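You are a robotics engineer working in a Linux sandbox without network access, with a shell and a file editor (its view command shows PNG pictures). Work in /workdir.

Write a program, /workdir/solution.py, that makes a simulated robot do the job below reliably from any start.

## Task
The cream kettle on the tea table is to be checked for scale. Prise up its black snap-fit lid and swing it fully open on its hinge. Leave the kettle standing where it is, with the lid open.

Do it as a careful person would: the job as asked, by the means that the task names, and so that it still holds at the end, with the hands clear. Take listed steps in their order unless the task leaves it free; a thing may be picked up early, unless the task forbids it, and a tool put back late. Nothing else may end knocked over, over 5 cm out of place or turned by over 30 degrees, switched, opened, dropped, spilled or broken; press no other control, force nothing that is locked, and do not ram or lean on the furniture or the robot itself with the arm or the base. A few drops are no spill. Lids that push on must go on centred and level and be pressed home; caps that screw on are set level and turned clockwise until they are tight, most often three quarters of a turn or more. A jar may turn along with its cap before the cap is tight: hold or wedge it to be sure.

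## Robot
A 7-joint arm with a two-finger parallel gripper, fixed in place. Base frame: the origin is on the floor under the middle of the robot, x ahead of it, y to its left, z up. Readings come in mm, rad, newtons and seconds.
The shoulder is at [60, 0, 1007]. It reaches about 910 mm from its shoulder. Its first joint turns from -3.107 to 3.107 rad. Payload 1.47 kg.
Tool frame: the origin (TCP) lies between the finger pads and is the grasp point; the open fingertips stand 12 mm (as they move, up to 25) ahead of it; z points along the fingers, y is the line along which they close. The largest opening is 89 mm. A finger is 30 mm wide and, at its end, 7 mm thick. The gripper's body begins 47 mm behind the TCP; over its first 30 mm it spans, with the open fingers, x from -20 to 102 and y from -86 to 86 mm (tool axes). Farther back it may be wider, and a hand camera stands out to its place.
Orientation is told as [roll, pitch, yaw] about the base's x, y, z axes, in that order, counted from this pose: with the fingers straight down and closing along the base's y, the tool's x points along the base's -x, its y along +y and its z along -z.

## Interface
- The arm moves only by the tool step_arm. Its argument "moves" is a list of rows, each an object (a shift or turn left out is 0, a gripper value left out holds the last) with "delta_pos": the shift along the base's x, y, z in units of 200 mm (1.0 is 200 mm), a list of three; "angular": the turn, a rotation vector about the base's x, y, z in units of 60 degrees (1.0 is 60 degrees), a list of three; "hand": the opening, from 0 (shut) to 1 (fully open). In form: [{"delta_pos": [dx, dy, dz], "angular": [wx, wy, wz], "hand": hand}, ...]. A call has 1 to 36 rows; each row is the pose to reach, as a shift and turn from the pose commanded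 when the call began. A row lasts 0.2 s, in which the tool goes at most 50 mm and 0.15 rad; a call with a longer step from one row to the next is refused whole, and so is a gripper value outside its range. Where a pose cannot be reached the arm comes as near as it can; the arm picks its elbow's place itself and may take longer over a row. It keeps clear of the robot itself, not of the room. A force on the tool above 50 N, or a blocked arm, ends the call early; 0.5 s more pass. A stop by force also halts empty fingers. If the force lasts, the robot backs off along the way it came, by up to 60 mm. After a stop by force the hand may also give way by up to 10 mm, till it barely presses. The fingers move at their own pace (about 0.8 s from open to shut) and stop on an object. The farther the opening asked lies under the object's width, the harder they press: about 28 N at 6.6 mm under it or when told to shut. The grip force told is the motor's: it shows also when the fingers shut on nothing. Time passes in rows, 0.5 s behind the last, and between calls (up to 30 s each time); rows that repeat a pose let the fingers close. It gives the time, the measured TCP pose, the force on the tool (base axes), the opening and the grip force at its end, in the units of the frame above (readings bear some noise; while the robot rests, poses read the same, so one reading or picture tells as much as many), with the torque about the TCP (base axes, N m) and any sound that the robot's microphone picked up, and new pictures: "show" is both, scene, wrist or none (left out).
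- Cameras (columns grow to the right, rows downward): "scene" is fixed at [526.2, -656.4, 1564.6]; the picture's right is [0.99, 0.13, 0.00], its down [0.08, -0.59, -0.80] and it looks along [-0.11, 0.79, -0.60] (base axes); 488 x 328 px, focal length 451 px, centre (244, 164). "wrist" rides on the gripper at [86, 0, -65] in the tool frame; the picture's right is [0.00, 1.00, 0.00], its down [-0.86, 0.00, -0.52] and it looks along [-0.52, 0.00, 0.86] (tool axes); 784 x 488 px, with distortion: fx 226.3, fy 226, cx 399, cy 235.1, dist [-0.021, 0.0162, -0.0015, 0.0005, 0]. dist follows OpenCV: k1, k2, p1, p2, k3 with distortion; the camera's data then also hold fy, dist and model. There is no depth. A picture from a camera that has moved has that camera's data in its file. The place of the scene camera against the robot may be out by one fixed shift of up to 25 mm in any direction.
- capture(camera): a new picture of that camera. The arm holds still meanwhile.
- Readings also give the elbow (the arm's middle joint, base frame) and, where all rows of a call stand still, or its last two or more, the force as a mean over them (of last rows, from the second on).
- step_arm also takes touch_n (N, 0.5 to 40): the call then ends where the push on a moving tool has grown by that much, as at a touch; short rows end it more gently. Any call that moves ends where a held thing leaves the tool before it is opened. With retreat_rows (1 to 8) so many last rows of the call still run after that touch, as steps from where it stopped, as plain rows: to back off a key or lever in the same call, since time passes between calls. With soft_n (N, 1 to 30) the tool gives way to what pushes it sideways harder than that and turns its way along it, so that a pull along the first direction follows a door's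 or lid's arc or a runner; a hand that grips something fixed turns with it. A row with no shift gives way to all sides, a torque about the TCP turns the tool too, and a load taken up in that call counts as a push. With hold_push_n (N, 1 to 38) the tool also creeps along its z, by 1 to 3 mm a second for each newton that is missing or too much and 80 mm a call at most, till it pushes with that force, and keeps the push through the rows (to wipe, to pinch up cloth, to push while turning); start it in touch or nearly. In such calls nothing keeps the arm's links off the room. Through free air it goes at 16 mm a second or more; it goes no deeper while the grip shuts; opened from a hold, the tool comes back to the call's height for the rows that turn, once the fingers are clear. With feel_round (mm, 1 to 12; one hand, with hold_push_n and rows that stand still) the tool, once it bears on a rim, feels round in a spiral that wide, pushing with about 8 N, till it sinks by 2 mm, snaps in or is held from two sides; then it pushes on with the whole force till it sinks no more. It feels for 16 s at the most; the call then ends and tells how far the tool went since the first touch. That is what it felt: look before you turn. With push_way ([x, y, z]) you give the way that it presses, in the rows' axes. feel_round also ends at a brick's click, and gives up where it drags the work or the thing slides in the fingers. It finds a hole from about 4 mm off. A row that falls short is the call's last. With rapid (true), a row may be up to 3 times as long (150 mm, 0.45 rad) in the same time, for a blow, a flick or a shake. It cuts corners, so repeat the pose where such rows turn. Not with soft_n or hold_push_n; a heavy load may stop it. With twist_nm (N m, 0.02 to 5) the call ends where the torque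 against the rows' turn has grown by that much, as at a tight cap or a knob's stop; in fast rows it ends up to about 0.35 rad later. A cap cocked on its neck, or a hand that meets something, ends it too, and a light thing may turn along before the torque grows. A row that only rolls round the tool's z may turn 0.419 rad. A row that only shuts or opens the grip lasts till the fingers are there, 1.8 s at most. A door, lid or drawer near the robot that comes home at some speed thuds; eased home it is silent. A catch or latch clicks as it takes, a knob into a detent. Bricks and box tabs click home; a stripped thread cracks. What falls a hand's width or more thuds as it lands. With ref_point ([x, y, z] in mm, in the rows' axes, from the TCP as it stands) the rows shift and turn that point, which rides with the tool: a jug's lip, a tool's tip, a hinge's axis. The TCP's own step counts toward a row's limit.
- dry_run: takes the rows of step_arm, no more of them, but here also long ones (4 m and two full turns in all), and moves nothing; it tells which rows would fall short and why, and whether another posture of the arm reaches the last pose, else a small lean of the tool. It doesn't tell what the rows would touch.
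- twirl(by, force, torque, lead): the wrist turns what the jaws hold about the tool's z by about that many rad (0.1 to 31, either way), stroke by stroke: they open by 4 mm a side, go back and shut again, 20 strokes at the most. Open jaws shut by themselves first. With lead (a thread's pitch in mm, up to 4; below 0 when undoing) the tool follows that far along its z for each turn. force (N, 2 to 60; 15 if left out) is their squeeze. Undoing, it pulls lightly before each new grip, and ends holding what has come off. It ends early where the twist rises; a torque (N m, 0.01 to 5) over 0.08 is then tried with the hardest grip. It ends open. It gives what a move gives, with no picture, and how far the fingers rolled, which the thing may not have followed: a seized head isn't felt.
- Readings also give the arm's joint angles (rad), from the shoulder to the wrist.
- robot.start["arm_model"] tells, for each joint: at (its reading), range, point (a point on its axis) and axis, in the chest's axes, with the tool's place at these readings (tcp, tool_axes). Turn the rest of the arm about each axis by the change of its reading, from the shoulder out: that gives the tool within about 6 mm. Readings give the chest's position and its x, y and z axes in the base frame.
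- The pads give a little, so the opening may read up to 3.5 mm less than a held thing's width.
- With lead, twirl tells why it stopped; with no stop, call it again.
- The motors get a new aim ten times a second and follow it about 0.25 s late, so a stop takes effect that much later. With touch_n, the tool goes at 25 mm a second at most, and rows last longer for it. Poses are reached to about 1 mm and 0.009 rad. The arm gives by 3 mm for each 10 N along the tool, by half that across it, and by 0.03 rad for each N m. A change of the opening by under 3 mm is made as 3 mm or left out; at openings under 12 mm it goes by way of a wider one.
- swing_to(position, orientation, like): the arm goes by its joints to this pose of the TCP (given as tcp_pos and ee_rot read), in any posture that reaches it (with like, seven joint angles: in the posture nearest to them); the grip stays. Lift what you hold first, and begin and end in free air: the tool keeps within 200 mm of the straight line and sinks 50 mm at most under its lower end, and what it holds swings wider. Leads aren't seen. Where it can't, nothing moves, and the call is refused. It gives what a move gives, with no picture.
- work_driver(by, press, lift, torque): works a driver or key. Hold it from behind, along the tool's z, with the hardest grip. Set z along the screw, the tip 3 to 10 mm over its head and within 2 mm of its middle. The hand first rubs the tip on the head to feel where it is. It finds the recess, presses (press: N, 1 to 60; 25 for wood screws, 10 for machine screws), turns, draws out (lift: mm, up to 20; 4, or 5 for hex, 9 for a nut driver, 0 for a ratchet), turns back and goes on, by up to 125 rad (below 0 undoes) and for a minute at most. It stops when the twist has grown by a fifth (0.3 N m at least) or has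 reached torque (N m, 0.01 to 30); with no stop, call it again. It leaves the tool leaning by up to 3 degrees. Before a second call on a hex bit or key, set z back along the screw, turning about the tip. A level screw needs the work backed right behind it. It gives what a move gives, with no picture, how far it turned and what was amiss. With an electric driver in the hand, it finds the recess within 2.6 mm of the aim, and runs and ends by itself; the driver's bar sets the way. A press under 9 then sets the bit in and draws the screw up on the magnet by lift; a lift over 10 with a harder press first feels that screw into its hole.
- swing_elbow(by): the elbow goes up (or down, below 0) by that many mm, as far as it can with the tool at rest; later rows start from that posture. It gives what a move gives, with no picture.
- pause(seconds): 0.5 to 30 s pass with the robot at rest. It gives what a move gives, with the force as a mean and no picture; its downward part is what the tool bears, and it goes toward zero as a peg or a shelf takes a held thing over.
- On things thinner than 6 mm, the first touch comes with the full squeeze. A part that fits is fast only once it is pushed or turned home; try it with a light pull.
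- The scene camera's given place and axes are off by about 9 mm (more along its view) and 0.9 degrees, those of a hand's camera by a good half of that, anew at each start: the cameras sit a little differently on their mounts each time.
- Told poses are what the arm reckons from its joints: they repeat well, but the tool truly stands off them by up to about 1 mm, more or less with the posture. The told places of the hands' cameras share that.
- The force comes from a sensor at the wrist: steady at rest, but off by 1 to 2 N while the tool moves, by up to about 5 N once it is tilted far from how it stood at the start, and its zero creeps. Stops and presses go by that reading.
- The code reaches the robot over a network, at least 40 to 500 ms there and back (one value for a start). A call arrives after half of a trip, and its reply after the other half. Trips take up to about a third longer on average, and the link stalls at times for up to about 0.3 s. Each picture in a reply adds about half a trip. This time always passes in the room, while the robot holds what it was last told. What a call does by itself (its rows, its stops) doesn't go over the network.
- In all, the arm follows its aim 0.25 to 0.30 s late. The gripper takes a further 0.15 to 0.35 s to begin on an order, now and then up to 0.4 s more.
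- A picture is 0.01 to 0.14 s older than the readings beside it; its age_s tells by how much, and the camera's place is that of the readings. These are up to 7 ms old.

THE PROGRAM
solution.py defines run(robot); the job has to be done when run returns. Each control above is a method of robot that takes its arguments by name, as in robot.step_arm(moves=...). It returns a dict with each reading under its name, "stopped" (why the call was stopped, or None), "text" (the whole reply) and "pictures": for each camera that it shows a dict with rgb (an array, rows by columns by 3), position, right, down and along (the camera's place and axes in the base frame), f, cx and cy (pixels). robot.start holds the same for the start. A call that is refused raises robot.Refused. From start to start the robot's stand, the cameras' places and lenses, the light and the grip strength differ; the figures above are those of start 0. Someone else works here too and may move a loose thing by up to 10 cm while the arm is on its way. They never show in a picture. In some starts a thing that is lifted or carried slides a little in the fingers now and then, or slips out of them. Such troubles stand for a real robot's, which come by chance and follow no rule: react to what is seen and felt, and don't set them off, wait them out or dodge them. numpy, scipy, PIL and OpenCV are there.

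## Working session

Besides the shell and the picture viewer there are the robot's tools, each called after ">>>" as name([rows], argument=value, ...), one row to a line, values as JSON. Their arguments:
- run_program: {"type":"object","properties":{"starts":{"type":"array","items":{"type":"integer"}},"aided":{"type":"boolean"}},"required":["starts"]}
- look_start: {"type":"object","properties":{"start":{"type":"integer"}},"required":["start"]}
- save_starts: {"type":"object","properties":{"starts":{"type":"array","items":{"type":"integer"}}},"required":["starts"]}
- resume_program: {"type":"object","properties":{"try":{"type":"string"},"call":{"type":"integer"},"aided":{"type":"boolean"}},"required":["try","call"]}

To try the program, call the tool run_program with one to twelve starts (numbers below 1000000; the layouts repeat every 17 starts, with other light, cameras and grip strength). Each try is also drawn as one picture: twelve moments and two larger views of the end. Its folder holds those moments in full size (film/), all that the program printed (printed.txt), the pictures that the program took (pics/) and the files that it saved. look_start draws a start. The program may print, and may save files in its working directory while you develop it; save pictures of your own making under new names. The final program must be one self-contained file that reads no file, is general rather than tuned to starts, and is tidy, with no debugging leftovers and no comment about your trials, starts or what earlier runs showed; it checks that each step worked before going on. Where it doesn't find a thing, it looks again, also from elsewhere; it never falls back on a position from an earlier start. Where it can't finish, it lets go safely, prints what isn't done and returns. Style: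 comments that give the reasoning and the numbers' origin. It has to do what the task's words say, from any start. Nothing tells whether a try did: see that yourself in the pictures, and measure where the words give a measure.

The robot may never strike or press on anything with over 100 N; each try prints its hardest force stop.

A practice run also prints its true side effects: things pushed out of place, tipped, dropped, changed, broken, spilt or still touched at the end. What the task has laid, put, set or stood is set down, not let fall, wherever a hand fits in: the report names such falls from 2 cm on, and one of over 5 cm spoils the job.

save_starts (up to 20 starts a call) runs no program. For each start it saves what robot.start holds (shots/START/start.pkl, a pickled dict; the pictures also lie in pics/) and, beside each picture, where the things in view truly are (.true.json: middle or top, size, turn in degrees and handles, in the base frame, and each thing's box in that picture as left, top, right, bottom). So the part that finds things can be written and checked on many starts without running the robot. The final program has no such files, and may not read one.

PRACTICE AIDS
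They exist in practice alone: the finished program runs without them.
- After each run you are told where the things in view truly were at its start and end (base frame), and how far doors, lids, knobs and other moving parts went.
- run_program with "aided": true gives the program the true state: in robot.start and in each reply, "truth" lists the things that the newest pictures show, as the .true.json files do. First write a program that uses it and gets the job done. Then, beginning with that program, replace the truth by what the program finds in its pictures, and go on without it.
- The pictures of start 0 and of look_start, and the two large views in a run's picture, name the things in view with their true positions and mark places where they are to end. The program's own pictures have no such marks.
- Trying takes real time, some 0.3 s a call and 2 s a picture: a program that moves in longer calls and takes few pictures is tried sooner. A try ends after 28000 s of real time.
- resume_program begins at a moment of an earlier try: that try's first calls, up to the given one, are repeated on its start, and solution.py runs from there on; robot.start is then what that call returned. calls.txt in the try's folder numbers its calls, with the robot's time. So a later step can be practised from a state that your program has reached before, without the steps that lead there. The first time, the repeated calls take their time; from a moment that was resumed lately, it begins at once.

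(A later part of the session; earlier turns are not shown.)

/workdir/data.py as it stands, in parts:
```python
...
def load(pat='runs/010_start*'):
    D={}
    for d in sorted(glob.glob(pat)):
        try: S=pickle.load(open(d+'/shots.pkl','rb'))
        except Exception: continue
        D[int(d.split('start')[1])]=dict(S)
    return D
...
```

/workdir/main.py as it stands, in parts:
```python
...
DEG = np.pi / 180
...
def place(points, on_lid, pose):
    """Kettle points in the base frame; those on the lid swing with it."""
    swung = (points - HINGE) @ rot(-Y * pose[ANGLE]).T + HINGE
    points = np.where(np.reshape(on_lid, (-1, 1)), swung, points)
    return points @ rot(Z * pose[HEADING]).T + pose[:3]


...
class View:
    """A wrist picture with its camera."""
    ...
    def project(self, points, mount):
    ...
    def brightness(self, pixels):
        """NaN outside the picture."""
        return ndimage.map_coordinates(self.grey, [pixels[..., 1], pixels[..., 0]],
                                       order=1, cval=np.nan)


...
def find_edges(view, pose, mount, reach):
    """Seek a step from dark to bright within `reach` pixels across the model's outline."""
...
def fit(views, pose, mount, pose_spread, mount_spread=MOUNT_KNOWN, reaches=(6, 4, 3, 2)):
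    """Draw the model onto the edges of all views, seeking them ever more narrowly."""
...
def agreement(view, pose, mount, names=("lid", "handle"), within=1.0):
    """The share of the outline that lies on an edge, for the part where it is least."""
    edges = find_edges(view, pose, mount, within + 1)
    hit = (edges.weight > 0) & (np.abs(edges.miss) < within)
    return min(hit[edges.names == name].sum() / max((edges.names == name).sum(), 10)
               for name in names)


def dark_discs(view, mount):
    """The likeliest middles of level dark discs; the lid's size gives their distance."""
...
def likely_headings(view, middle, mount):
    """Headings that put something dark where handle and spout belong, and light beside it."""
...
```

>>> run_program(starts=[2,3,4,5,6,7])

```text
start 2: the program ran to its end; ended at 47 s after 24 calls; force stops 0; side effects: none; picture: runs/013_start2/film.png
truly, at the start (base frame, mm): kettle lid middle [601.0, -164.0, 999.0], turned to -0.0 degrees (shut 0.0, open 82.0); kettle switch middle [503.0, -216.0, 822.0], turned to -0.0 degrees (shut 0.0, open 14.0); kettle middle [600.0, -192.0, 898.0], turned -90.0 degrees
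truly, at the end (base frame, mm): kettle lid middle [600.0, -215.0, 1056.0], turned to 82.0 degrees (shut 0.0, open 82.0); kettle middle [599.0, -193.0, 898.0], turned -90.0 degrees; kettle switch middle [502.0, -217.0, 822.0], turned to 0.0 degrees (shut 0.0, open 14.0); lunch box lid middle [737.0, -31.0, 867.0], turned to -0.0 degrees (shut 0.0, open 105.0); mug middle [700.0, -400.0, 847.0], turned -60.0 degrees
truly, parts that move: kettle lid turns from 0 (shut) to 82 (open) degrees: -0 at the start, -0 to 82 on the way, 82 at the end; kettle switch turns from 0 (shut) to 14 (open) degrees: -0 at the start, -0 to -0 on the way, 0 at the end; lunch box lid turns from 0 (shut) to 105 (open) degrees: -0 at the start, -0 to -0 on the way, -0 at the end; tea table left drawer slides from 0 (shut) to 336 (open) mm: 0 at the start, 0 to 0 on the way, 0 at the end
 p [4.7020e+02 3.0000e-01 1.2499e+03] F [2.2 1.1 1.5] M [-0.11  0.41 -0.09] w 88.8 J [ 0.   -0.66 -0.    2.11 -0.    0.99 -0.  ] 
3 step_arm t=5.6 p [ 4.7020e+02 -1.0000e-01  1.2499e+03] F [2.3 1.  1.5] M [-0.09  0.44 -0.08] w 88.8 J [ 0.   -0.66 -0.    2.11  0.    0.99  0.  ] 
5 step_arm t=9.1 p [ 495.6 -145.8 1118.1] F [3.6 1.4 2.5] M [-0.07  0.63 -0.16] w 88.8 J [ 0.15 -0.7  -0.5   2.63  0.06  0.19 -0.44] 
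7 step_arm t=12.5 p [ 539.8 -180.2 1089.4] F [1.3 0.4 0.6] M [-0.05  0.23  0.02] w 88.8 J [ 0.6  -0.31 -1.    2.02  0.18  0.93 -0.93] 
9 step_arm t=17.4 p [ 568.5  -98.9 1086.8] F [2.9 3.1 2.8] M [-0.07  0.54 -0.42] w 88.8 J [-0.18 -0.22  0.17  2.17 -0.83  0.82  1.38] 
11 dry_run every row is in reach
12 step_arm t=21.1 p [ 562.8 -135.2 1077.3] F [2.5 2.  2.3] M [-0.12  0.54 -0.24] w 88.8 J [ 0.02 -0.31 -0.26  2.33 -0.35  0.42  0.36] 
    kettle [ 599.8 -161.3  998.1] [89.7 -0.4] knob [ 599.9 -148.1 1021.3] mount [-9.330e-01  5.334e+00 -4.577e+00 -5.000e-03  5.000e-03  1.000e-03
  1.290e-01]
14 step_arm t=23.5 p [ 569.4 -136.  1069.2] F [2.2 1.8 2.6] M [-0.09  0.52 -0.21] w 43.2 J [ 0.02 -0.28 -0.26  2.33 -0.35  0.4   0.36] 
15 step_arm t=26.2 p [ 593.7 -145.8 1039.3] F [2.  2.  2.5] M [-0.11  0.49 -0.22] w 43.2 J [ 0.02 -0.15 -0.29  2.3  -0.32  0.3   0.35] 
    resistance 0.003
16 step_arm t=28.3 p [ 593.9 -145.  1039.2] F [2.6 4.4 5.5] M [-0.06  0.45 -0.15] w 23.6 J [ 0.02 -0.16 -0.29  2.3  -0.32  0.3   0.35] 
17 step_arm t=31.4 p [ 593.1 -152.5 1050.8] F [2.2 4.  1.5] M [-0.02  0.34  0.09] w 23.6 J [ 0.14 -0.16 -0.42  2.24  0.08  0.4   0.05] 
    resistance 0.128
18 step_arm t=36.9 p [ 593.8 -243.4 1082.4] F [4.9 0.9 1.7] M [0.37 0.31 0.39] w 23.6 J [-0.23  0.43 -0.75  1.61  1.38  1.7  -0.33] 
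    resistance -0.255
19 step_arm t=38.8 p [ 592.6 -253.9 1079.7] F [ 3.4 -0.4  2.2] M [-0.03  0.19  0.66] w 23.6 J [-0.31  0.5  -0.72  1.57  1.46  1.8  -0.29] 
    resistance 0.068
20 step_arm t=40.1 p [ 592.9 -254.5 1078.4] F [ 3.2 -2.5 -0.7] M [0.2  0.11 0.58] w 42.4 J [-0.32  0.5  -0.71  1.57  1.47  1.8  -0.29] 
21 step_arm t=41.8 p [ 562.3 -291.3 1094.1] F [ 3.3 -1.9 -0.5] M [0.17 0.13 0.52] w 42.4 J [-0.43  0.53 -0.72  1.49  1.45  1.91 -0.28] 
22 step_arm t=43.3 p [ 492.4 -290.7 1148.5] F [ 3.7 -2.5 -0.3] M [0.16 0.16 0.62] w 42.4 J [-0.45  0.35 -0.77  1.57  1.34  1.99 -0.25] 
23 step_arm t=47.2 p [ 469.3 -187.6 1143.2] F [3.7 1.1 2.3] M [-0.05  0.63 -0.11] w 88.8 J [-0.17 -0.68 -0.3   2.53  0.6   0.41 -0.94] 
The lid stands open, seen at 82.2 degrees.

start 3: the program ran to its end; ended at 63 s after 33 calls; force stops 0; side effects: none; picture: runs/013_start3/film.png
truly, at the start (base frame, mm): kettle lid middle [651.0, -114.0, 999.0], turned to -0.0 degrees (shut 0.0, open 82.0)
truly, at the end (base frame, mm): kettle lid middle [650.0, -163.0, 1056.0], turned to 81.9 degrees (shut 0.0, open 82.0); kettle middle [650.0, -142.0, 898.0], turned -90.0 degrees; kettle switch middle [553.0, -166.0, 822.0], turned to 0.0 degrees (shut 0.0, open 14.0); lunch box lid middle [787.0, 19.0, 867.0], turned to -0.0 degrees (shut 0.0, open 105.0); mug middle [750.0, -350.0, 847.0], turned -60.0 degrees
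truly, parts that move: kettle lid turns from 0 (shut) to 82 (open) degrees: -0 at the start, -0 to 82 on the way, 81.9 at the end; kettle switch turns from 0 (shut) to 14 (open) degrees: -0 at the start, -0 to -0 on the way, 0 at the end; lunch box lid turns from 0 (shut) to 105 (open) degrees: -0 at the start, -0 to -0 on the way, -0 at the end; tea table left drawer slides from 0 (shut) to 336 (open) mm: 0 at the start, 0 to 0 on the way, 0 at the end
1  1.2499e+03] F [-0.9 -1.7 -1.5] M [ 0.2  -0.28  0.14] w 88.8 J [ 0.   -0.66 -0.    2.1   0.    0.99 -0.  ] 
12 step_arm t=19.8 p [4.6950e+02 8.0000e-01 1.2506e+03] F [-0.9 -1.4 -1.9] M [ 0.16 -0.3   0.12] w 88.8 J [-0.   -0.66  0.    2.1  -0.    1.    0.  ] 
14 step_arm t=23.6 p [ 540.4 -106.6 1114.7] F [-1.5 -2.4 -1.7] M [ 0.2  -0.35  0.27] w 88.8 J [ 0.34 -0.57 -0.55  2.55  0.18  0.13 -0.55] 
16 step_arm t=27.0 p [ 587.7 -135.2 1085.4] F [-2.  -1.5 -0.9] M [ 0.25 -0.33  0.01] w 88.8 J [ 0.76 -0.11 -1.12  1.91  0.39  0.96 -1.08] 
18 step_arm t=31.9 p [ 608.7  -53.9 1084.4] F [ 2.   0.4 -2. ] M [-0.21  0.06 -0.2 ] w 88.8 J [ 0.17 -0.11 -0.08  2.06 -0.88  0.83  1.4 ] 
20 dry_run every row is in reach
21 step_arm t=35.5 p [ 611.6  -83.  1077. ] F [ 0.1 -0.5 -2.2] M [-0.02 -0.19  0.03] w 88.8 J [ 0.2  -0.18 -0.31  2.19 -0.46  0.46  0.56] 
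    kettle [ 648.5 -110.5  998. ] [89.9 -0.4] knob [ 648.5  -97.3 1021.2] mount [-3.517 -0.192 -6.099 -0.007  0.01  -0.    -0.062]
23 step_arm t=38.6 p [ 616.8  -85.2 1069.5] F [ 0.3 -0.7 -2.2] M [ 0.   -0.18  0.05] w 42.9 J [ 0.19 -0.15 -0.31  2.19 -0.46  0.44  0.56] 
24 step_arm t=41.3 p [ 641.8  -94.5 1038.8] F [ 0.3 -0.7 -2.1] M [ 0.01 -0.17  0.05] w 42.9 J [ 0.18 -0.03 -0.34  2.15 -0.43  0.35  0.55] 
    resistance 0.124
25 step_arm t=42.8 p [ 641.8  -94.  1038.8] F [ 0.4  0.1 -2. ] M [ 0.   -0.19  0.  ] w 24.1 J [ 0.18 -0.03 -0.33  2.15 -0.43  0.35  0.55] 
26 step_arm t=45.9 p [ 641.6 -101.8 1050.9] F [ 1.  -0.7 -1.3] M [ 0.04 -0.25  0.32] w 24.1 J [ 0.2  -0.04 -0.37  2.12  0.01  0.39  0.22] 
    resistance 0.014
27 step_arm t=51.4 p [ 641.7 -191.9 1083.6] F [-4.  -1.4  3.2] M [ 0.46 -0.19 -0.2 ] w 24.1 J [-0.23  0.39 -0.56  1.61  1.37  1.53 -0.28] 
    resistance -0.517
28 step_arm t=53.3 p [ 641.2 -202.5 1081.4] F [-4.3 -1.9  4.4] M [ 0.02 -0.26 -0.16] w 24.1 J [-0.3   0.45 -0.54  1.58  1.44  1.62 -0.25] 
    resistance -0.045
29 step_arm t=55.4 p [ 641.3 -202.2 1081.4] F [-5.1 -4.1  0.6] M [ 0.14 -0.23 -0.21] w 42.9 J [-0.3   0.45 -0.54  1.58  1.44  1.62 -0.25] 
30 step_arm t=57.1 p [ 611.3 -239.6 1094.4] F [-5.  -4.   0.8] M [ 0.12 -0.2  -0.21] w 42.9 J [-0.38  0.46 -0.56  1.53  1.42  1.73 -0.24] 
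31 step_arm t=58.6 p [ 541.6 -239.5 1148.2] F [-5.1 -4.2  0.7] M [ 0.13 -0.2  -0.18] w 42.9 J [-0.4   0.26 -0.61  1.66  1.31  1.78 -0.2 ] 
32 step_arm t=62.5 p [ 517.4 -136.1 1143.8] F [-1.1 -2.1 -2.1] M [ 0.17 -0.36  0.25] w 88.8 J [-0.19 -0.56 -0.1   2.49  0.68  0.31 -0.86] 
The lid stands open, seen at 81.7 degrees.

start 4: the program ran to its end; ended at 49 s after 24 calls; force stops 0; side effects: none; picture: runs/013_start4/film.png
truly, at the start (base frame, mm): kettle lid middle [650.0, -214.0, 999.0], turned to -0.0 degrees (shut 0.0, open 82.0)
truly, at the end (base frame, mm): kettle lid middle [651.0, -263.0, 1056.0], turned to 81.8 degrees (shut 0.0, open 82.0); kettle middle [650.0, -242.0, 898.0], turned -90.0 degrees; kettle switch middle [554.0, -266.0, 822.0], turned to 0.0 degrees (shut 0.0, open 14.0); lunch box lid middle [787.0, -81.0, 867.0], turned to -0.0 degrees (shut 0.0, open 105.0); mug middle [750.0, -450.0, 847.0], turned -60.0 degrees
truly, parts that move: kettle lid turns from 0 (shut) to 82 (open) degrees: -0 at the start, -0 to 82 on the way, 81.8 at the end; kettle switch turns from 0 (shut) to 14 (open) degrees: -0 at the start, -0 to -0 on the way, 0 at the end; lunch box lid turns from 0 (shut) to 105 (open) degrees: -0 at the start, -0 to -0 on the way, -0 at the end; tea table left drawer slides from 0 (shut) to 336 (open) mm: 0 at the start, 0 to 0 on the way, 0 at the end
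.18] 
2 swing_to t=4.3 p [ 469.8   -0.  1249.9] F [-0.2 -0.2  0.2] M [ 0.03 -0.01  0.02] w 88.8 J [ 0.01 -0.66 -0.01  2.11 -0.    0.99  0.  ] 
3 step_arm t=5.4 p [ 469.7   -0.  1249.9] F [-0.3 -0.5  0.4] M [0.06 0.   0.04] w 88.8 J [ 0.   -0.66  0.    2.11 -0.01  0.99  0.01] 
5 step_arm t=9.1 p [ 534.8 -188.7 1120.9] F [-0.2 -0.1  0.4] M [0.02 0.03 0.01] w 88.8 J [ 0.26 -0.52 -0.62  2.48  0.15  0.13 -0.51] 
7 step_arm t=12.5 p [ 577.5 -225.3 1089.3] F [-0.1 -0.4  0.5] M [0.03 0.02 0.01] w 88.8 J [ 0.76  0.08 -1.36  1.81  0.61  1.05 -1.21] 
9 step_arm t=17.4 p [ 612.8 -149.2 1090.5] F [-0.5  0.4 -0.6] M [-0.1  -0.1   0.02] w 88.8 J [ 0.26 -0.04 -0.34  1.97 -0.87  0.85  1.38] 
11 dry_run every row is in reach
12 step_arm t=21.1 p [ 612.8 -184.5 1077.1] F [-0.4 -0.3 -0.2] M [ 0.03 -0.05  0.04] w 88.8 J [ 0.29 -0.11 -0.6   2.13 -0.22  0.4   0.2 ] 
    kettle [ 649.1 -211.3  997.9] [89.7 -0. ] knob [ 649.1 -198.1 1021.1] mount [-0.305 -1.948 -1.237  0.004  0.002  0.004  0.059]
14 step_arm t=24.5 p [ 618.9 -187.3 1069.5] F [-0.4 -0.1  0.1] M [ 0.   -0.05  0.02] w 42.4 J [ 0.3  -0.08 -0.61  2.12 -0.18  0.38  0.17] 
15 step_arm t=27.0 p [ 643.2 -195.8 1038.5] F [-0.5 -0.1  0.1] M [ 0.01 -0.06  0.02] w 42.4 J [ 0.29  0.06 -0.62  2.09  0.01  0.3   0.03] 
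    resistance -0.022
16 step_arm t=29.1 p [ 643.2 -196.1 1038.7] F [-1.1 -0.9 -0.2] M [ 0.06 -0.13  0.09] w 23.6 J [ 0.29  0.06 -0.62  2.09  0.01  0.3   0.03] 
17 step_arm t=32.2 p [ 643.1 -203.8 1051.2] F [-0.2 -1.9  1. ] M [-0.11  0.01  0.25] w 23.6 J [ 0.21  0.08 -0.58  1.99  0.37  0.46 -0.22] 
    resistance -0.060
18 step_arm t=37.7 p [ 642.7 -293.2 1083. ] F [-0.9  2.3  3.5] M [ 0.26  0.06 -0.03] w 23.6 J [-0.52  0.65 -0.49  1.22  1.41  1.72 -0.21] 
    resistance 0.007
19 step_arm t=39.6 p [ 642.7 -303.  1080.7] F [0.  1.3 4. ] M [-0.21 -0.03  0.08] w 23.6 J [-0.59  0.72 -0.44  1.16  1.47  1.78 -0.15] 
    resistance 0.438
20 step_arm t=41.1 p [ 642.9 -304.5 1078.4] F [-0.2 -0.6  0.9] M [-0.07  0.05  0.03] w 42.4 J [-0.6   0.73 -0.44  1.15  1.47  1.78 -0.15] 
21 step_arm t=42.8 p [ 612.1 -340.7 1094. ] F [ 0.4 -0.7  0.7] M [-0.04  0.07  0.09] w 42.4 J [-0.7   0.77 -0.44  1.05  1.47  1.87 -0.11] 
22 step_arm t=44.4 p [ 542.  -340.7 1148.4] F [-0.2 -0.7  0.7] M [-0.04  0.03  0.03] w 42.4 J [-0.74  0.58 -0.47  1.2   1.4   1.97 -0.13] 
23 step_arm t=48.3 p [ 518.6 -237.2 1142.8] F [-0.4 -0.5  0.5] M [0.04 0.02 0.05] w 88.8 J [-0.21 -0.41 -0.32  2.31  0.84  0.46 -1.18] 
The lid stands open, seen at 82.0 degrees.

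start 5: the program ran to its end; ended at 45 s after 24 calls; force stops 0; side effects: none; picture: runs/013_start5/film.png
truly, at the start (base frame, mm): kettle lid middle [601.0, -164.0, 999.0], turned to -0.0 degrees (shut 0.0, open 82.0)
truly, at the end (base frame, mm): kettle lid middle [600.0, -214.0, 1056.0], turned to 81.9 degrees (shut 0.0, open 82.0); kettle middle [600.0, -192.0, 898.0], turned -90.0 degrees; kettle switch middle [503.0, -216.0, 822.0], turned to 0.0 degrees (shut 0.0, open 14.0); lunch box lid middle [737.0, -31.0, 867.0], turned to -0.0 degrees (shut 0.0, open 105.0); mug middle [700.0, -400.0, 847.0], turned -60.0 degrees
truly, parts that move: kettle lid turns from 0 (shut) to 82 (open) degrees: -0 at the start, -0 to 82 on the way, 81.9 at the end; kettle switch turns from 0 (shut) to 14 (open) degrees: -0 at the start, -0 to -0 on the way, 0 at the end; lunch box lid turns from 0 (shut) to 105 (open) degrees: -0 at the start, -0 to -0 on the way, -0 at the end; tea table left drawer slides from 0 (shut) to 336 (open) mm: 0 at the start, 0 to 0 on the way, 0 at the end
 t=4.1 p [4.7000e+02 8.0000e-01 1.2498e+03] F [0.6 0.2 0.2] M [-0.01  0.1   0.02] w 88.7 J [ 0.   -0.66 -0.    2.1  -0.    1.    0.  ] 
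3 step_arm t=5.1 p [ 4.7060e+02 -5.0000e-01  1.2496e+03] F [ 0.5 -0.1  0.5] M [0.03 0.12 0.05] w 88.7 J [ 0.01 -0.66 -0.01  2.11  0.    0.99 -0.  ] 
5 step_arm t=8.2 p [ 487.9 -147.9 1131.5] F [0.6 0.1 0.4] M [0.01 0.11 0.07] w 88.7 J [ 0.13 -0.74 -0.48  2.62  0.05  0.23 -0.43] 
7 step_arm t=11.4 p [ 527.1 -180.9 1100.3] F [0.7 0.1 0.5] M [-0.04  0.14  0.03] w 88.7 J [ 0.55 -0.36 -0.94  2.03  0.14  0.95 -0.9 ] 
9 step_arm t=16.1 p [ 564.4 -102.4 1101.4] F [ 0.6  0.2 -0.1] M [ 0.    0.05 -0.02] w 88.7 J [-0.24 -0.25  0.22  2.16 -0.78  0.83  1.34] 
11 dry_run every row is in reach
12 step_arm t=19.3 p [ 563.9 -134.1 1075.9] F [ 0.4  0.1 -0.4] M [-0.01  0.01  0.01] w 88.7 J [-0.02 -0.3  -0.22  2.34 -0.32  0.41  0.34] 
    kettle [ 600.5 -160.6  997.1] [90.  -0.1] knob [ 600.5 -147.4 1020.3] mount [-2.508e+00  2.730e-01  1.105e+01  3.000e-03  2.000e-03  7.000e-03
 -1.900e-02]
14 step_arm t=22.2 p [ 570.1 -137.1 1069.3] F [0.6 0.  0.2] M [0.02 0.09 0.03] w 42.9 J [-0.02 -0.27 -0.23  2.33 -0.32  0.39  0.34] 
15 step_arm t=24.7 p [ 594.6 -145.6 1038.3] F [0.6 0.  0.3] M [0.01 0.11 0.01] w 42.9 J [-0.02 -0.15 -0.25  2.3  -0.3   0.29  0.33] 
    resistance -0.033
16 step_arm t=26.6 p [ 594.5 -145.2 1038.3] F [0.9 1.4 0.4] M [0.03 0.1  0.08] w 23.5 J [-0.02 -0.15 -0.25  2.3  -0.3   0.29  0.33] 
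17 step_arm t=29.7 p [ 594.4 -153.4 1051.4] F [0.6 2.6 2.4] M [-0.08  0.1   0.01] w 23.5 J [ 0.1  -0.16 -0.38  2.24  0.11  0.39  0.02] 
    resistance 0.056
18 step_arm t=35.1 p [ 594.4 -243.2 1082. ] F [0.5 3.4 2.5] M [0.25 0.07 0.  ] w 23.5 J [-0.25  0.42 -0.72  1.61  1.38  1.69 -0.34] 
    resistance 0.091
19 step_arm t=36.9 p [ 594.5 -254.3 1079.6] F [-0.1  1.8  4.5] M [-0.29  0.01  0.09] w 23.5 J [-0.34  0.5  -0.68  1.56  1.45  1.79 -0.29] 
    resistance 0.583
20 step_arm t=38.5 p [ 594.5 -254.6 1079.6] F [0.2 0.  0.4] M [-0.07  0.05  0.1 ] w 42.3 J [-0.34  0.49 -0.68  1.56  1.45  1.79 -0.29] 
21 step_arm t=40.0 p [ 564.2 -290.4 1093.4] F [0.4 0.2 0.6] M [-0.09  0.07  0.09] w 42.3 J [-0.44  0.52 -0.69  1.48  1.44  1.89 -0.28] 
22 step_arm t=41.4 p [ 493.9 -290.5 1147.2] F [0.  0.1 0.6] M [-0.08  0.04  0.06] w 42.3 J [-0.47  0.35 -0.74  1.57  1.33  1.98 -0.25] 
23 step_arm t=45.2 p [ 470.7 -187.7 1141.9] F [0.4 0.2 0.4] M [-0.01  0.09  0.04] w 88.7 J [-0.2  -0.67 -0.28  2.52  0.64  0.43 -0.98] 
The lid stands open, seen at 82.1 degrees.

start 6: the program ran to its end; ended at 47 s after 24 calls; force stops 0; side effects: none; picture: runs/013_start6/film.png
truly, at the start (base frame, mm): kettle lid middle [651.0, -114.0, 999.0], turned to -0.0 degrees (shut 0.0, open 82.0)
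truly, at the end (base frame, mm): kettle lid middle [651.0, -164.0, 1056.0], turned to 81.8 degrees (shut 0.0, open 82.0); kettle middle [650.0, -142.0, 898.0], turned -90.0 degrees; kettle switch middle [554.0, -167.0, 822.0], turned to 0.0 degrees (shut 0.0, open 14.0); lunch box lid middle [787.0, 19.0, 867.0], turned to -0.0 degrees (shut 0.0, open 105.0); mug middle [750.0, -350.0, 847.0], turned -60.0 degrees
truly, parts that move: kettle lid turns from 0 (shut) to 82 (open) degrees: -0 at the start, -0 to 82 on the way, 81.8 at the end; kettle switch turns from 0 (shut) to 14 (open) degrees: -0 at the start, -0 to -0 on the way, 0 at the end; lunch box lid turns from 0 (shut) to 105 (open) degrees: -0 at the start, -0 to -0 on the way, -0 at the end; tea table left drawer slides from 0 (shut) to 336 (open) mm: 0 at the start, 0 to 0 on the way, 0 at the end
4  0.   0. ] M [ 0.01 -0.02 -0.07] w 88.8 J [-0.01 -0.66  0.    2.11  0.    0.99 -0.  ] 
3 step_arm t=5.2 p [ 4.7000e+02 -1.0000e-01  1.2493e+03] F [-0.1  0.1  0.1] M [ 0.    0.03 -0.07] w 88.8 J [-0.01 -0.66  0.    2.11  0.    0.99 -0.  ] 
5 step_arm t=8.4 p [ 541.8 -102.8 1133.3] F [-0.3 -0.3  0. ] M [ 0.04  0.   -0.04] w 88.8 J [ 0.31 -0.57 -0.51  2.5   0.2   0.21 -0.55] 
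7 step_arm t=11.8 p [ 584.5 -132.7 1100.9] F [-0.3 -0.1 -0.4] M [ 0.04 -0.05 -0.05] w 88.8 J [ 0.66 -0.11 -1.02  1.87  0.4   1.01 -1.07] 
9 step_arm t=16.7 p [ 608.5  -49.3 1101. ] F [ 0.2  0.1 -0.3] M [ 0.01  0.02 -0.08] w 88.8 J [ 0.13 -0.12 -0.03  2.03 -0.84  0.86  1.35] 
11 dry_run every row is in reach
12 step_arm t=20.2 p [ 614.   -84.1 1077.9] F [0. 0. 0.] M [ 0.02  0.02 -0.06] w 88.8 J [ 0.16 -0.17 -0.27  2.18 -0.44  0.46  0.54] 
    kettle [ 650.8 -110.3  998.9] [90.1 -0.3] knob [ 650.8  -97.1 1022.1] mount [ 4.719e+00  1.566e+00  8.039e+00 -4.000e-03 -3.000e-03  6.000e-03
  1.460e-01]
14 step_arm t=23.4 p [ 620.5  -86.1 1069.9] F [ 0.   0.  -0.2] M [ 0.02  0.   -0.06] w 42.0 J [ 0.15 -0.13 -0.28  2.17 -0.42  0.44  0.54] 
15 step_arm t=26.1 p [ 644.7  -95.4 1039.1] F [ 0.1 -0.2 -0.2] M [ 0.04  0.01 -0.04] w 42.0 J [ 0.14 -0.02 -0.3   2.14 -0.4   0.35  0.52] 
    resistance -0.033
16 step_arm t=27.6 p [ 644.6  -95.2 1039.1] F [-0.6  0.2  0.2] M [ 0.02 -0.02 -0.11] w 23.6 J [ 0.14 -0.02 -0.3   2.14 -0.4   0.35  0.52] 
17 step_arm t=30.7 p [ 644.8 -103.2 1051.4] F [ 0.  -0.2  0.5] M [-0.04 -0.03 -0.05] w 23.6 J [ 0.14 -0.02 -0.32  2.1   0.05  0.41  0.18] 
    resistance -0.005
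18 step_arm t=36.2 p [ 644.7 -192.7 1082.6] F [-1.6  2.1  0.6] M [ 0.26  0.   -0.05] w 23.6 J [-0.28  0.4  -0.5   1.6   1.36  1.53 -0.27] 
    resistance -0.072
19 step_arm t=38.1 p [ 645.1 -203.5 1080.1] F [-0.5  1.6  2.4] M [-0.12  0.02 -0.01] w 23.6 J [-0.34  0.46 -0.48  1.56  1.43  1.61 -0.24] 
    resistance 0.326
20 step_arm t=39.7 p [ 645.  -204.4 1079.3] F [ 0.1 -0.3 -0.3] M [ 0.05 -0.01 -0.02] w 42.4 J [-0.35  0.46 -0.48  1.56  1.44  1.62 -0.24] 
21 step_arm t=41.4 p [ 614.3 -240.6 1094.6] F [-0.1 -0.2 -0.5] M [ 0.06 -0.04 -0.05] w 42.4 J [-0.43  0.47 -0.51  1.52  1.41  1.72 -0.23] 
22 step_arm t=42.9 p [ 544.1 -241.2 1148.7] F [-0.2 -0.5  0.3] M [ 0.    0.02 -0.04] w 42.4 J [-0.45  0.27 -0.55  1.64  1.31  1.79 -0.2 ] 
23 step_arm t=46.8 p [ 520.6 -137.3 1143.9] F [-0.1 -0.3  0. ] M [ 0.04  0.01 -0.04] w 88.8 J [-0.22 -0.55 -0.08  2.47  0.74  0.33 -0.91] 
The lid stands open, seen at 81.9 degrees.

start 7: the program ran to its end; ended at 48 s after 24 calls; force stops 0; side effects: none; picture: runs/013_start7/film.png
truly, at the start (base frame, mm): kettle lid middle [650.0, -214.0, 999.0], turned to -0.0 degrees (shut 0.0, open 82.0)
truly, at the end (base frame, mm): kettle lid middle [650.0, -263.0, 1056.0], turned to 82.0 degrees (shut 0.0, open 82.0); kettle middle [649.0, -242.0, 898.0], turned -89.0 degrees; kettle switch middle [553.0, -267.0, 822.0], turned to 0.0 degrees (shut 0.0, open 14.0); lunch box lid middle [787.0, -81.0, 867.0], turned to -0.0 degrees (shut 0.0, open 105.0); mug middle [750.0, -450.0, 847.0], turned -60.0 degrees
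truly, parts that move: kettle lid turns from 0 (shut) to 82 (open) degrees: -0 at the start, -0 to 82 on the way, 82 at the end; kettle switch turns from 0 (shut) to 14 (open) degrees: -0 at the start, -0 to -0 on the way, 0 at the end; lunch box lid turns from 0 (shut) to 105 (open) degrees: -0 at the start, -0 to -0 on the way, -0 at the end; tea table left drawer slides from 0 (shut) to 336 (open) mm: 0 at the start, 0 to 0 on the way, 0 at the end
0.2] M [ 0.14 -0.06  0.12] w 88.9 J [-0.   -0.66  0.    2.1   0.    1.   -0.01] 
3 step_arm t=7.0 p [ 4.7030e+02 -2.0000e-01  1.2494e+03] F [-0.7 -1.1  0.1] M [ 0.12 -0.07  0.1 ] w 88.9 J [-0.01 -0.66  0.01  2.1   0.    1.    0.  ] 
5 step_arm t=10.6 p [ 534.9 -186.8 1124.1] F [-0.8 -1.7 -0.3] M [ 0.11 -0.09  0.2 ] w 88.9 J [ 0.25 -0.52 -0.61  2.48  0.17  0.14 -0.52] 
7 step_arm t=13.8 p [ 575.6 -224.1 1093. ] F [-0.5 -1.5  0.5] M [ 0.17 -0.03  0.09] w 88.9 J [ 0.69  0.04 -1.26  1.82  0.56  1.04 -1.17] 
9 step_arm t=18.6 p [ 613.6 -147.7 1094.5] F [-0.7  1.   0.1] M [-0.11 -0.07 -0.01] w 88.9 J [ 0.24 -0.04 -0.32  1.97 -0.86  0.85  1.37] 
11 dry_run every row is in reach
12 step_arm t=22.2 p [ 613.1 -185.  1076.5] F [-0.4 -0.4 -0.1] M [ 0.02 -0.04  0.03] w 88.9 J [ 0.28 -0.11 -0.58  2.13 -0.2   0.4   0.19] 
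    kettle [ 649.3 -210.9  997.2] [89.5  0.5] knob [ 649.4 -197.7 1020.4] mount [-8.570e-01 -1.672e+00  5.431e+00  2.000e-03  6.000e-03  0.000e+00
 -4.800e-02]
14 step_arm t=24.7 p [ 619.1 -186.9 1069.5] F [-0.2 -0.8  0. ] M [ 0.06 -0.02  0.06] w 42.9 J [ 0.28 -0.08 -0.59  2.12 -0.16  0.39  0.16] 
15 step_arm t=27.4 p [ 643.2 -196.4 1038.6] F [-0.6 -0.6  0.2] M [ 0.05 -0.05  0.06] w 42.9 J [ 0.27  0.06 -0.6   2.09  0.02  0.3   0.03] 
    resistance -0.091
16 step_arm t=28.8 p [ 642.5 -196.5 1037.7] F [-3.4 -1.3  0.2] M [ 0.09 -0.01  0.07] w 23.7 J [ 0.27  0.06 -0.6   2.08  0.03  0.31  0.02] 
17 step_arm t=31.7 p [ 642.7 -203.5 1050. ] F [-4.  -0.3  0.8] M [-0.02  0.05  0.  ] w 23.7 J [ 0.2   0.08 -0.56  1.99  0.36  0.46 -0.2 ] 
    resistance -0.052
18 step_arm t=37.2 p [ 642.5 -292.1 1083.8] F [-0.8 -2.5  3.4] M [ 0.39 -0.14  0.09] w 23.7 J [-0.52  0.64 -0.48  1.24  1.4   1.71 -0.22] 
    resistance -0.541
19 step_arm t=39.0 p [ 643.4 -302.  1081.4] F [-2.2 -1.6  4.3] M [ 0.12 -0.19  0.2 ] w 23.7 J [-0.59  0.72 -0.44  1.17  1.47  1.78 -0.16] 
    resistance -0.131
20 step_arm t=41.1 p [ 643.1 -300.5 1081.4] F [-1.5 -3.5 -0.9] M [ 0.22 -0.15  0.13] w 42.4 J [-0.59  0.72 -0.44  1.16  1.47  1.78 -0.16] 
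21 step_arm t=42.8 p [ 611.5 -340.9 1092.3] F [-2.  -3.4 -0.9] M [ 0.23 -0.17  0.08] w 42.4 J [-0.7   0.76 -0.44  1.06  1.47  1.87 -0.13] 
22 step_arm t=44.3 p [ 541.4 -340.2 1147. ] F [-2.  -3.7 -1.2] M [ 0.27 -0.2   0.11] w 42.4 J [-0.74  0.57 -0.47  1.22  1.4   1.96 -0.13] 
23 step_arm t=48.1 p [ 518.9 -236.  1141.1] F [-1.  -1.7 -0.3] M [ 0.11 -0.11  0.19] w 88.9 J [-0.23 -0.4  -0.3   2.31  0.85  0.46 -1.18] 
The lid stands open, seen at 82.1 degrees.
```

```bash
cd /workdir && head -20 runs/013_start3/printed.txt; cat runs/013_start3/calls.txt | head -14; ls runs/013_start3/pics
```

```text
1 swing_elbow t=0.9 p [ 274.  -165.7 1271.5] F [-0.1  0.   0. ] M [-0.01 -0.01  0.  ] w 88.8 J [-0.65 -0.44 -0.01  1.54 -0.    2.04  2.49] 
2 swing_to t=4.6 p [ 4.7030e+02 -1.0000e-01  1.2498e+03] F [-1.  -1.6 -1.8] M [ 0.17 -0.29  0.14] w 88.8 J [ 0.   -0.66 -0.    2.11  0.    0.99  0.  ] 
3 step_arm t=5.7 p [4.6940e+02 1.0000e-01 1.2499e+03] F [-0.7 -1.4 -1.9] M [ 0.16 -0.27  0.13] w 88.8 J [ 0.   -0.65 -0.    2.1  -0.    1.    0.  ] 
5 step_arm t=9.2 p [ 541.4 -107.5 1114.4] F [-1.5 -2.2 -1.8] M [ 0.21 -0.35  0.25] w 88.8 J [ 0.33 -0.56 -0.55  2.54  0.18  0.14 -0.54] 
7 step_arm t=12.6 p [ 588.8 -135.8 1084.9] F [-1.8 -1.5 -1. ] M [ 0.25 -0.32  0.04] w 88.8 J [ 0.76 -0.1  -1.12  1.9   0.41  0.97 -1.09] 
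Not open yet: the kettle was lost from view
9 step_arm t=16.5 p [4.294e+02 4.000e-01 1.250e+03] F [-0.8 -1.5 -1.8] M [ 0.17 -0.27  0.13] w 88.8 J [ 0.21 -0.79 -0.11  2.16 -0.17  1.08  0.14] 
10 swing_elbow t=17.5 p [4.2970e+02 3.0000e-01 1.2499e+03] F [-0.8 -1.4 -1.9] M [ 0.17 -0.28  0.12] w 88.8 J [ 0.21 -0.79 -0.11  2.16 -0.17  1.08  0.13] 
11 swing_to t=18.7 p [ 4.7060e+02 -6.0000e-01  1.2499e+03] F [-0.9 -1.7 -1.5] M [ 0.2  -0.28  0.14] w 88.8 J [ 0.   -0.66 -0.    2.1   0.    0.99 -0.  ] 
12 step_arm t=19.8 p [4.6950e+02 8.0000e-01 1.2506e+03] F [-0.9 -1.4 -1.9] M [ 0.16 -0.3   0.12] w 88.8 J [-0.   -0.66  0.    2.1  -0.    1.    0.  ] 
14 step_arm t=23.6 p [ 540.4 -106.6 1114.7] F [-1.5 -2.4 -1.7] M [ 0.2  -0.35  0.27] w 88.8 J [ 0.34 -0.57 -0.55  2.55  0.18  0.13 -0.55] 
16 step_arm t=27.0 p [ 587.7 -135.2 1085.4] F [-2.  -1.5 -0.9] M [ 0.25 -0.33  0.01] w 88.8 J [ 0.76 -0.11 -1.12  1.91  0.39  0.96 -1.08] 
18 step_arm t=31.9 p [ 608.7  -53.9 1084.4] F [ 2.   0.4 -2. ] M [-0.21  0.06 -0.2 ] w 88.8 J [ 0.17 -0.11 -0.08  2.06 -0.88  0.83  1.4 ] 
20 dry_run every row is in reach
21 step_arm t=35.5 p [ 611.6  -83.  1077. ] F [ 0.1 -0.5 -2.2] M [-0.02 -0.19  0.03] w 88.8 J [ 0.2  -0.18 -0.31  2.19 -0.46  0.46  0.56] 
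    kettle [ 648.5 -110.5  998. ] [89.9 -0.4] knob [ 648.5  -97.3 1021.2] mount [-3.517 -0.192 -6.099 -0.007  0.01  -0.    -0.062]
23 step_arm t=38.6 p [ 616.8  -85.2 1069.5] F [ 0.3 -0.7 -2.2] M [ 0.   -0.18  0.05] w 42.9 J [ 0.19 -0.15 -0.31  2.19 -0.46  0.44  0.56] 
24 step_arm t=41.3 p [ 641.8  -94.5 1038.8] F [ 0.3 -0.7 -2.1] M [ 0.01 -0.17  0.05] w 42.9 J [ 0.18 -0.03 -0.34  2.15 -0.43  0.35  0.55] 
    resistance 0.124
25 step_arm t=42.8 p [ 641.8  -94.  1038.8] F [ 0.4  0.1 -2. ] M [ 0.   -0.19  0.  ] w 24.1 J [ 0.18 -0.03 -0.33  2.15 -0.43  0.35  0.55] 
1 0.9 s swing_elbow
2 4.6 s swing_to
3 5.7 s step_arm
4 5.9 s capture
5 9.2 s step_arm
6 9.3 s capture
7 12.6 s step_arm
8 12.8 s capture
9 16.5 s step_arm
10 17.5 s swing_elbow
11 18.7 s swing_to
12 19.8 s step_arm
13 20.0 s capture
14 23.6 s step_arm
000_scene.json
000_scene.png
000_wrist.json
000_wrist.png
005_wrist.json
005_wrist.png
007_wrist.json
007_wrist.png
010_wrist.json
010_wrist.png
016_wrist.json
016_wrist.png
018_wrist.json
018_wrist.png
021_wrist.json
021_wrist.png
024_wrist.json
024_wrist.png
027_wrist.json
027_wrist.png
043_wrist.json
043_wrist.png
```

View /workdir/runs/013_start3/film.png

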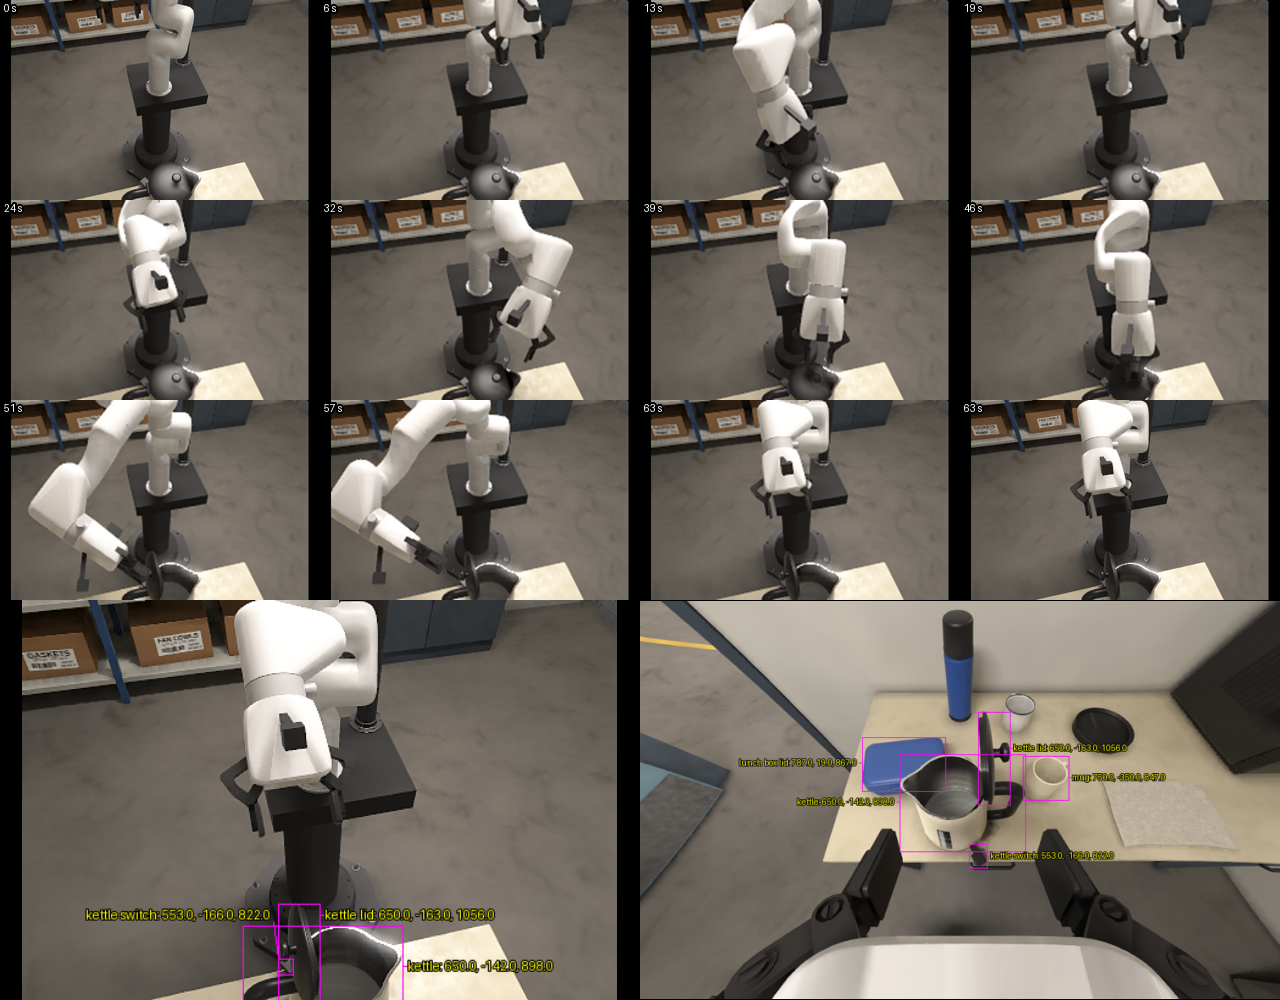

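```bash
cd /workdir && cat runs/013_start3/pics/010_wrist.json; cat t3.py | head -60; cat data.py
```

```text
{"position": [621.6, -115.9, 1185.4], "right": [0.5111, -0.8596, 0.0042], "down": [-0.8596, -0.5111, -0.0046], "along": [0.0061, -0.0013, -1.0], "f": 226.3, "cx": 399.0, "cy": 235.1, "fy": 226.0, "dist": [-0.021, 0.0162, -0.0015, 0.0005, 0], "model": "radial", "age_s": 0.046}import main as m,time,sys
from main import *
from data import *
np.set_printoptions(precision=2,suppress=True,linewidth=190)
D=load();D.update(load('runs/007_start*'));D={n:S for n,S in D.items() if 'end' in S}
def true_pose(t):
    ax=np.array(t['axis'],float);u=np.cross(Z,ax);u/=np.linalg.norm(u)
    return np.r_[np.array(t['pivot'])+u*61.5+[0,.3,0],np.arctan2(u[1],u[0]),np.radians(t['now'])]
def err(p,t):
    e=p-t;e[3]=(e[3]+np.pi)%(2*np.pi)-np.pi;e[3:]/=DEG;return e
E3=[];E4=[];EO=[]
for n,S in D.items():
    tp=true_pose(lid(S['pre']));z=np.zeros(7);sg=[];txt=[];t0=time.time()
    for tag in ('survey','A','B','C','pre'):
        v=View(S[tag]['pictures']['wrist']);p=find_shut_kettle(v,z)
        txt.append('%s %s'%(tag,'NONE' if p is None else '%.2f/%.0f'%(agreement(v,p,z),np.linalg.norm((p-tp)[:3]))));sg.append((v,p))
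    dt=(time.time()-t0)/5
    p3,m3=combine(sg[1:4],z);v=sg[4][0];p4,m4=combine(sg[1:4]+[(v,find_shut_kettle(v,m3))],m3)
    ve=View(S['end']['pictures']['wrist']);po=find_raised_lid(ve,p4,m4)
    E3.append(err(p3,tp));E4.append(err(p4,tp))
    print(n,' '.join(txt),'%.1fs'%dt,'|',E4[-1],'min ag %.2f'%min(agreement(v,p4,m4) for v,_ in sg[1:]))
    m.GOOD_FIT=0.05
    ps=find_shut_kettle(ve,m4);fr=[find_raised_lid(v,p4,m4) for v,_ in sg[:2]]
    print('     open:',None if po is None else (err(po,true_pose(lid(S['end']))),round(agreement(ve,po,m4),2)),'shut model on open %.2f'%(0 if ps is None else agreement(ve,ps,m4)),'raised model on shut',[None if p is None else round(agreement(v,p,m4),2) for p,(v,_) in zip(fr,sg)])
    m.GOOD_FIT=0.6
for E in (E3,E4): print(np.mean(E,0),np.std(E,0))
import pickle,glob,numpy as np
def load(pat='runs/010_start*'):
    D={}
    for d in sorted(glob.glob(pat)):
        try: S=pickle.load(open(d+'/shots.pkl','rb'))
        except Exception: continue
        D[int(d.split('start')[1])]=dict(S)
    return D
def lid(r):
    t=[x for x in r.get('truth',[]) if x['name']=='kettle lid']
    return t[0] if t else None
```

View /workdir/runs/013_start3/pics/010_wrist.png

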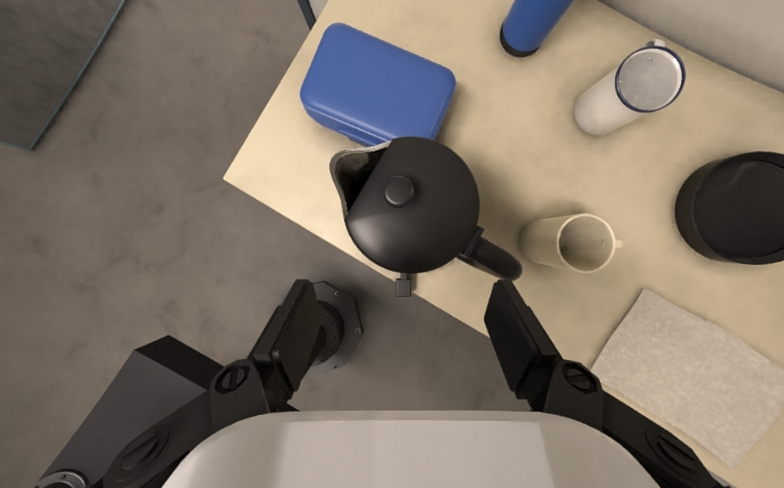

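```bash
cd /workdir && cat > pics.py <<'EOF'
import json,numpy as np,cv2
from PIL import Image
def pic(path):
    d=json.load(open(path.replace('.png','.json')));d['rgb']=np.array(Image.open(path).convert('RGB'));return d
def draw(m,path,pose,mount,out,zoom=4):
    p=pic(path);v=m.View(p);e=m.find_edges(v,pose,mount,2)
    px=v.project(m.place(e.points,e.on_lid,pose),mount)
    lo=np.maximum(px.min(0)-25,0).astype(int);hi=(px.max(0)+25).astype(int)
    im=cv2.resize(p['rgb'][lo[1]:hi[1],lo[0]:hi[0]],None,fx=zoom,fy=zoom,interpolation=cv2.INTER_CUBIC)
    im=np.ascontiguousarray((255*(im/255.)**0.6).astype(np.uint8))
    for q,w,ms in zip(px,e.weight,e.miss):
        c=(0,255,0) if w>0 and abs(ms)<1 else (255,0,0)
        cv2.circle(im,tuple(((q-lo+.5)*zoom).astype(int).tolist()),2,c,-1)
    Image.fromarray(im).save(out)
EOF
cat > t4.py <<'EOF'
import main as m
from main import *
from pics import *
np.set_printoptions(precision=2,suppress=True,linewidth=190)
for f in ('010','021'):
    path='runs/013_start3/pics/%s_wrist.png'%f
    v=View(pic(path));mount=np.zeros(7);k=0
    for middle in dark_discs(v,mount):
        for h in likely_headings(v,middle,mount):
            pose,_=fit([v],np.r_[middle,h,0],mount,[20,20,20,0.2,1*DEG])
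            print(f,middle,round(h/DEG),pose,agreement(v,pose,mount,['lid']),agreement(v,pose,mount,['handle']))
            if k==0: draw(m,path,pose,mount,'v/d%s.png'%f)
            k+=1
EOF
python3 t4.py
```

```text
010 [ 649.73 -111.46  992.9 ] 84 [ 650.39 -111.26  991.07    1.43    0.  ] 0.9772727272727273 0.12
010 [ 649.73 -111.46  992.9 ] 190 [ 650.4  -111.3   991.05    3.37   -0.  ] 0.6 0.1320754716981132
010 [ 827.04 -491.22  671.8 ] 136 [ 818.65 -478.18  690.92    2.41    0.  ] 1.0 0.043478260869565216
010 [ 827.04 -491.22  671.8 ] 108 [ 821.11 -482.72  685.84    1.88    0.  ] 1.0 0.0
010 [711.6  99.1 535.4] 28 [715.95  99.17 548.25   0.38   0.  ] 0.5925925925925926 0.47058823529411764
010 [711.6  99.1 535.4] 156 [711.04 100.   546.76   2.7    0.  ] 0.52 0.36363636363636365
010 [ 827.74 -406.37  941.78] 164 [ 830.73 -409.73  948.57    2.86    0.  ] 0.2391304347826087 0.0
010 [ 827.74 -406.37  941.78] 84 [ 828.01 -412.24  948.17    1.49    0.  ] 0.26666666666666666 0.0
021 [ 650.01 -111.94  993.5 ] 90 [ 650.46 -111.32  990.34    1.57    0.01] 0.9886363636363636 0.88
021 [ 650.01 -111.94  993.5 ] 190 [ 650.46 -111.15  991.2     3.37   -0.  ] 0.5568181818181818 0.05660377358490566
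021 [ 825.84 -494.17  672.4 ] 136 [ 820.12 -479.18  689.92    2.41    0.  ] 0.9696969696969697 0.043478260869565216
021 [ 825.84 -494.17  672.4 ] 220 [ 823.38 -483.5   683.6     3.84    0.  ] 1.0 0.0
021 [710.4  90.1 536. ] 24 [718.52  96.41 548.37   0.38   0.  ] 0.5925925925925926 0.47058823529411764
021 [710.4  90.1 536. ] 160 [713.56  97.47 547.3    2.7    0.  ] 0.52 0.3181818181818182
021 [ 826.54 -407.24  942.38] 166 [ 830.33 -409.54  948.3     2.91    0.  ] 0.19148936170212766 0.0
021 [ 826.54 -407.24  942.38] 74 [ 827.24 -403.03  944.56    1.34   -0.  ] 0.3442622950819672 0.009259259259259259
```

```bash
cd /workdir && cat > t5.py <<'EOF'
import main as m,glob,sys
from main import *
from pics import *
from data import *
from multiprocessing import Pool
np.set_printoptions(precision=2,suppress=True,linewidth=190)
P=[]
D=load()
for n,S in D.items():
    for tag in ('survey','A','B','C','pre'):
        if tag in S: P.append((f'{n}{tag}',S[tag]['pictures']['wrist']))
for d in sorted(glob.glob('runs/01[2-9]_start*')):
    for f in sorted(glob.glob(d+'/pics/*_wrist.png'))[1:-1]: P.append((f,pic(f)))
def lh(view,middle,mount,dark,light):
    headings = np.arange(0, 360, 2) * DEG
    points = np.array([place(np.array(dark + light), False, np.r_[middle, h, 0]) for h in headings])
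    shade = np.log(np.nan_to_num(view.brightness(view.project(points, mount)), nan=100) + 20)
    score = shade[:, len(dark):].mean(1) - shade[:, :len(dark)].mean(1)
    peaks = np.flatnonzero(score == ndimage.maximum_filter1d(score, 15, mode="wrap"))
    return headings[peaks[np.argsort(-score[peaks])][:2]]
T={'old':([[x, 0, -15] for x in (-75, -85, -95, -105, -115)] + [[55, 0, -4]],[[x, y, -15] for x in (-80, -95, -110) for y in (-24, 24)]),
   'n1':([[x, y, -19] for x in (-80,-90,-100,-110) for y in (-8,0,8)],[[x, y, -19] for x in (-80,-90,-100,-110) for y in (-22,-16, 16,22)]),
   'n2':([[x, y, -19] for x in (-80,-90,-100) for y in (-8,0,8)],[[x, y, -19] for x in (-80,-90,-100) for y in (-16, 16)]),
   'n3':([[x, y, -19] for x in (-80,-90,-100,-110) for y in (-9,0,9)],[[x, y, -19] for x in (-80,-90,-100,-110) for y in (-15, 15)]),
}
def one(a):
    name,p=a;v=View(p);z=np.zeros(7)
    ds=dark_discs(v,z)
    k=[i for i,d in enumerate(ds) if abs(d[2]-999)<40 and 560<d[0]<690 and -260<d[1]<-60]
    if not k: return name,None,None
    return name,k[0],[(lh(v,ds[k[0]],z,*T[t])/DEG-90) for t in T]
with Pool(8) as pool: R=pool.map(one,P)
print(len(R),'no disc',[r[0] for r in R if r[1] is None],'rank',np.bincount([r[1] for r in R if r[1] is not None]))
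E=np.array([r[2] for r in R if r[1] is not None])
for i,t in enumerate(T):
    e=E[:,i];b=np.abs(e).argmin(1);eb=e[np.arange(len(e)),b]
    print(t,'second',b.sum(),np.unique(np.round(eb),return_counts=True))
EOF
nproc; OMP_NUM_THREADS=1 python3 t5.py
```

```text
2
108 no disc [] rank [38 66  2  2]
old second 0 (array([-6., -4., -2.,  0.,  2.]), array([25, 24,  7, 32, 20]))
n1 second 0 (array([-4., -2.,  0.,  2.]), array([ 4, 12, 91,  1]))
n2 second 6 (array([-10.,  -6.,  -4.,  -2.,   0.,   2.]), array([ 5,  3,  1, 20, 63, 16]))
n3 second 0 (array([-4., -2.,  0.,  2.]), array([ 1, 10, 91,  6]))
```

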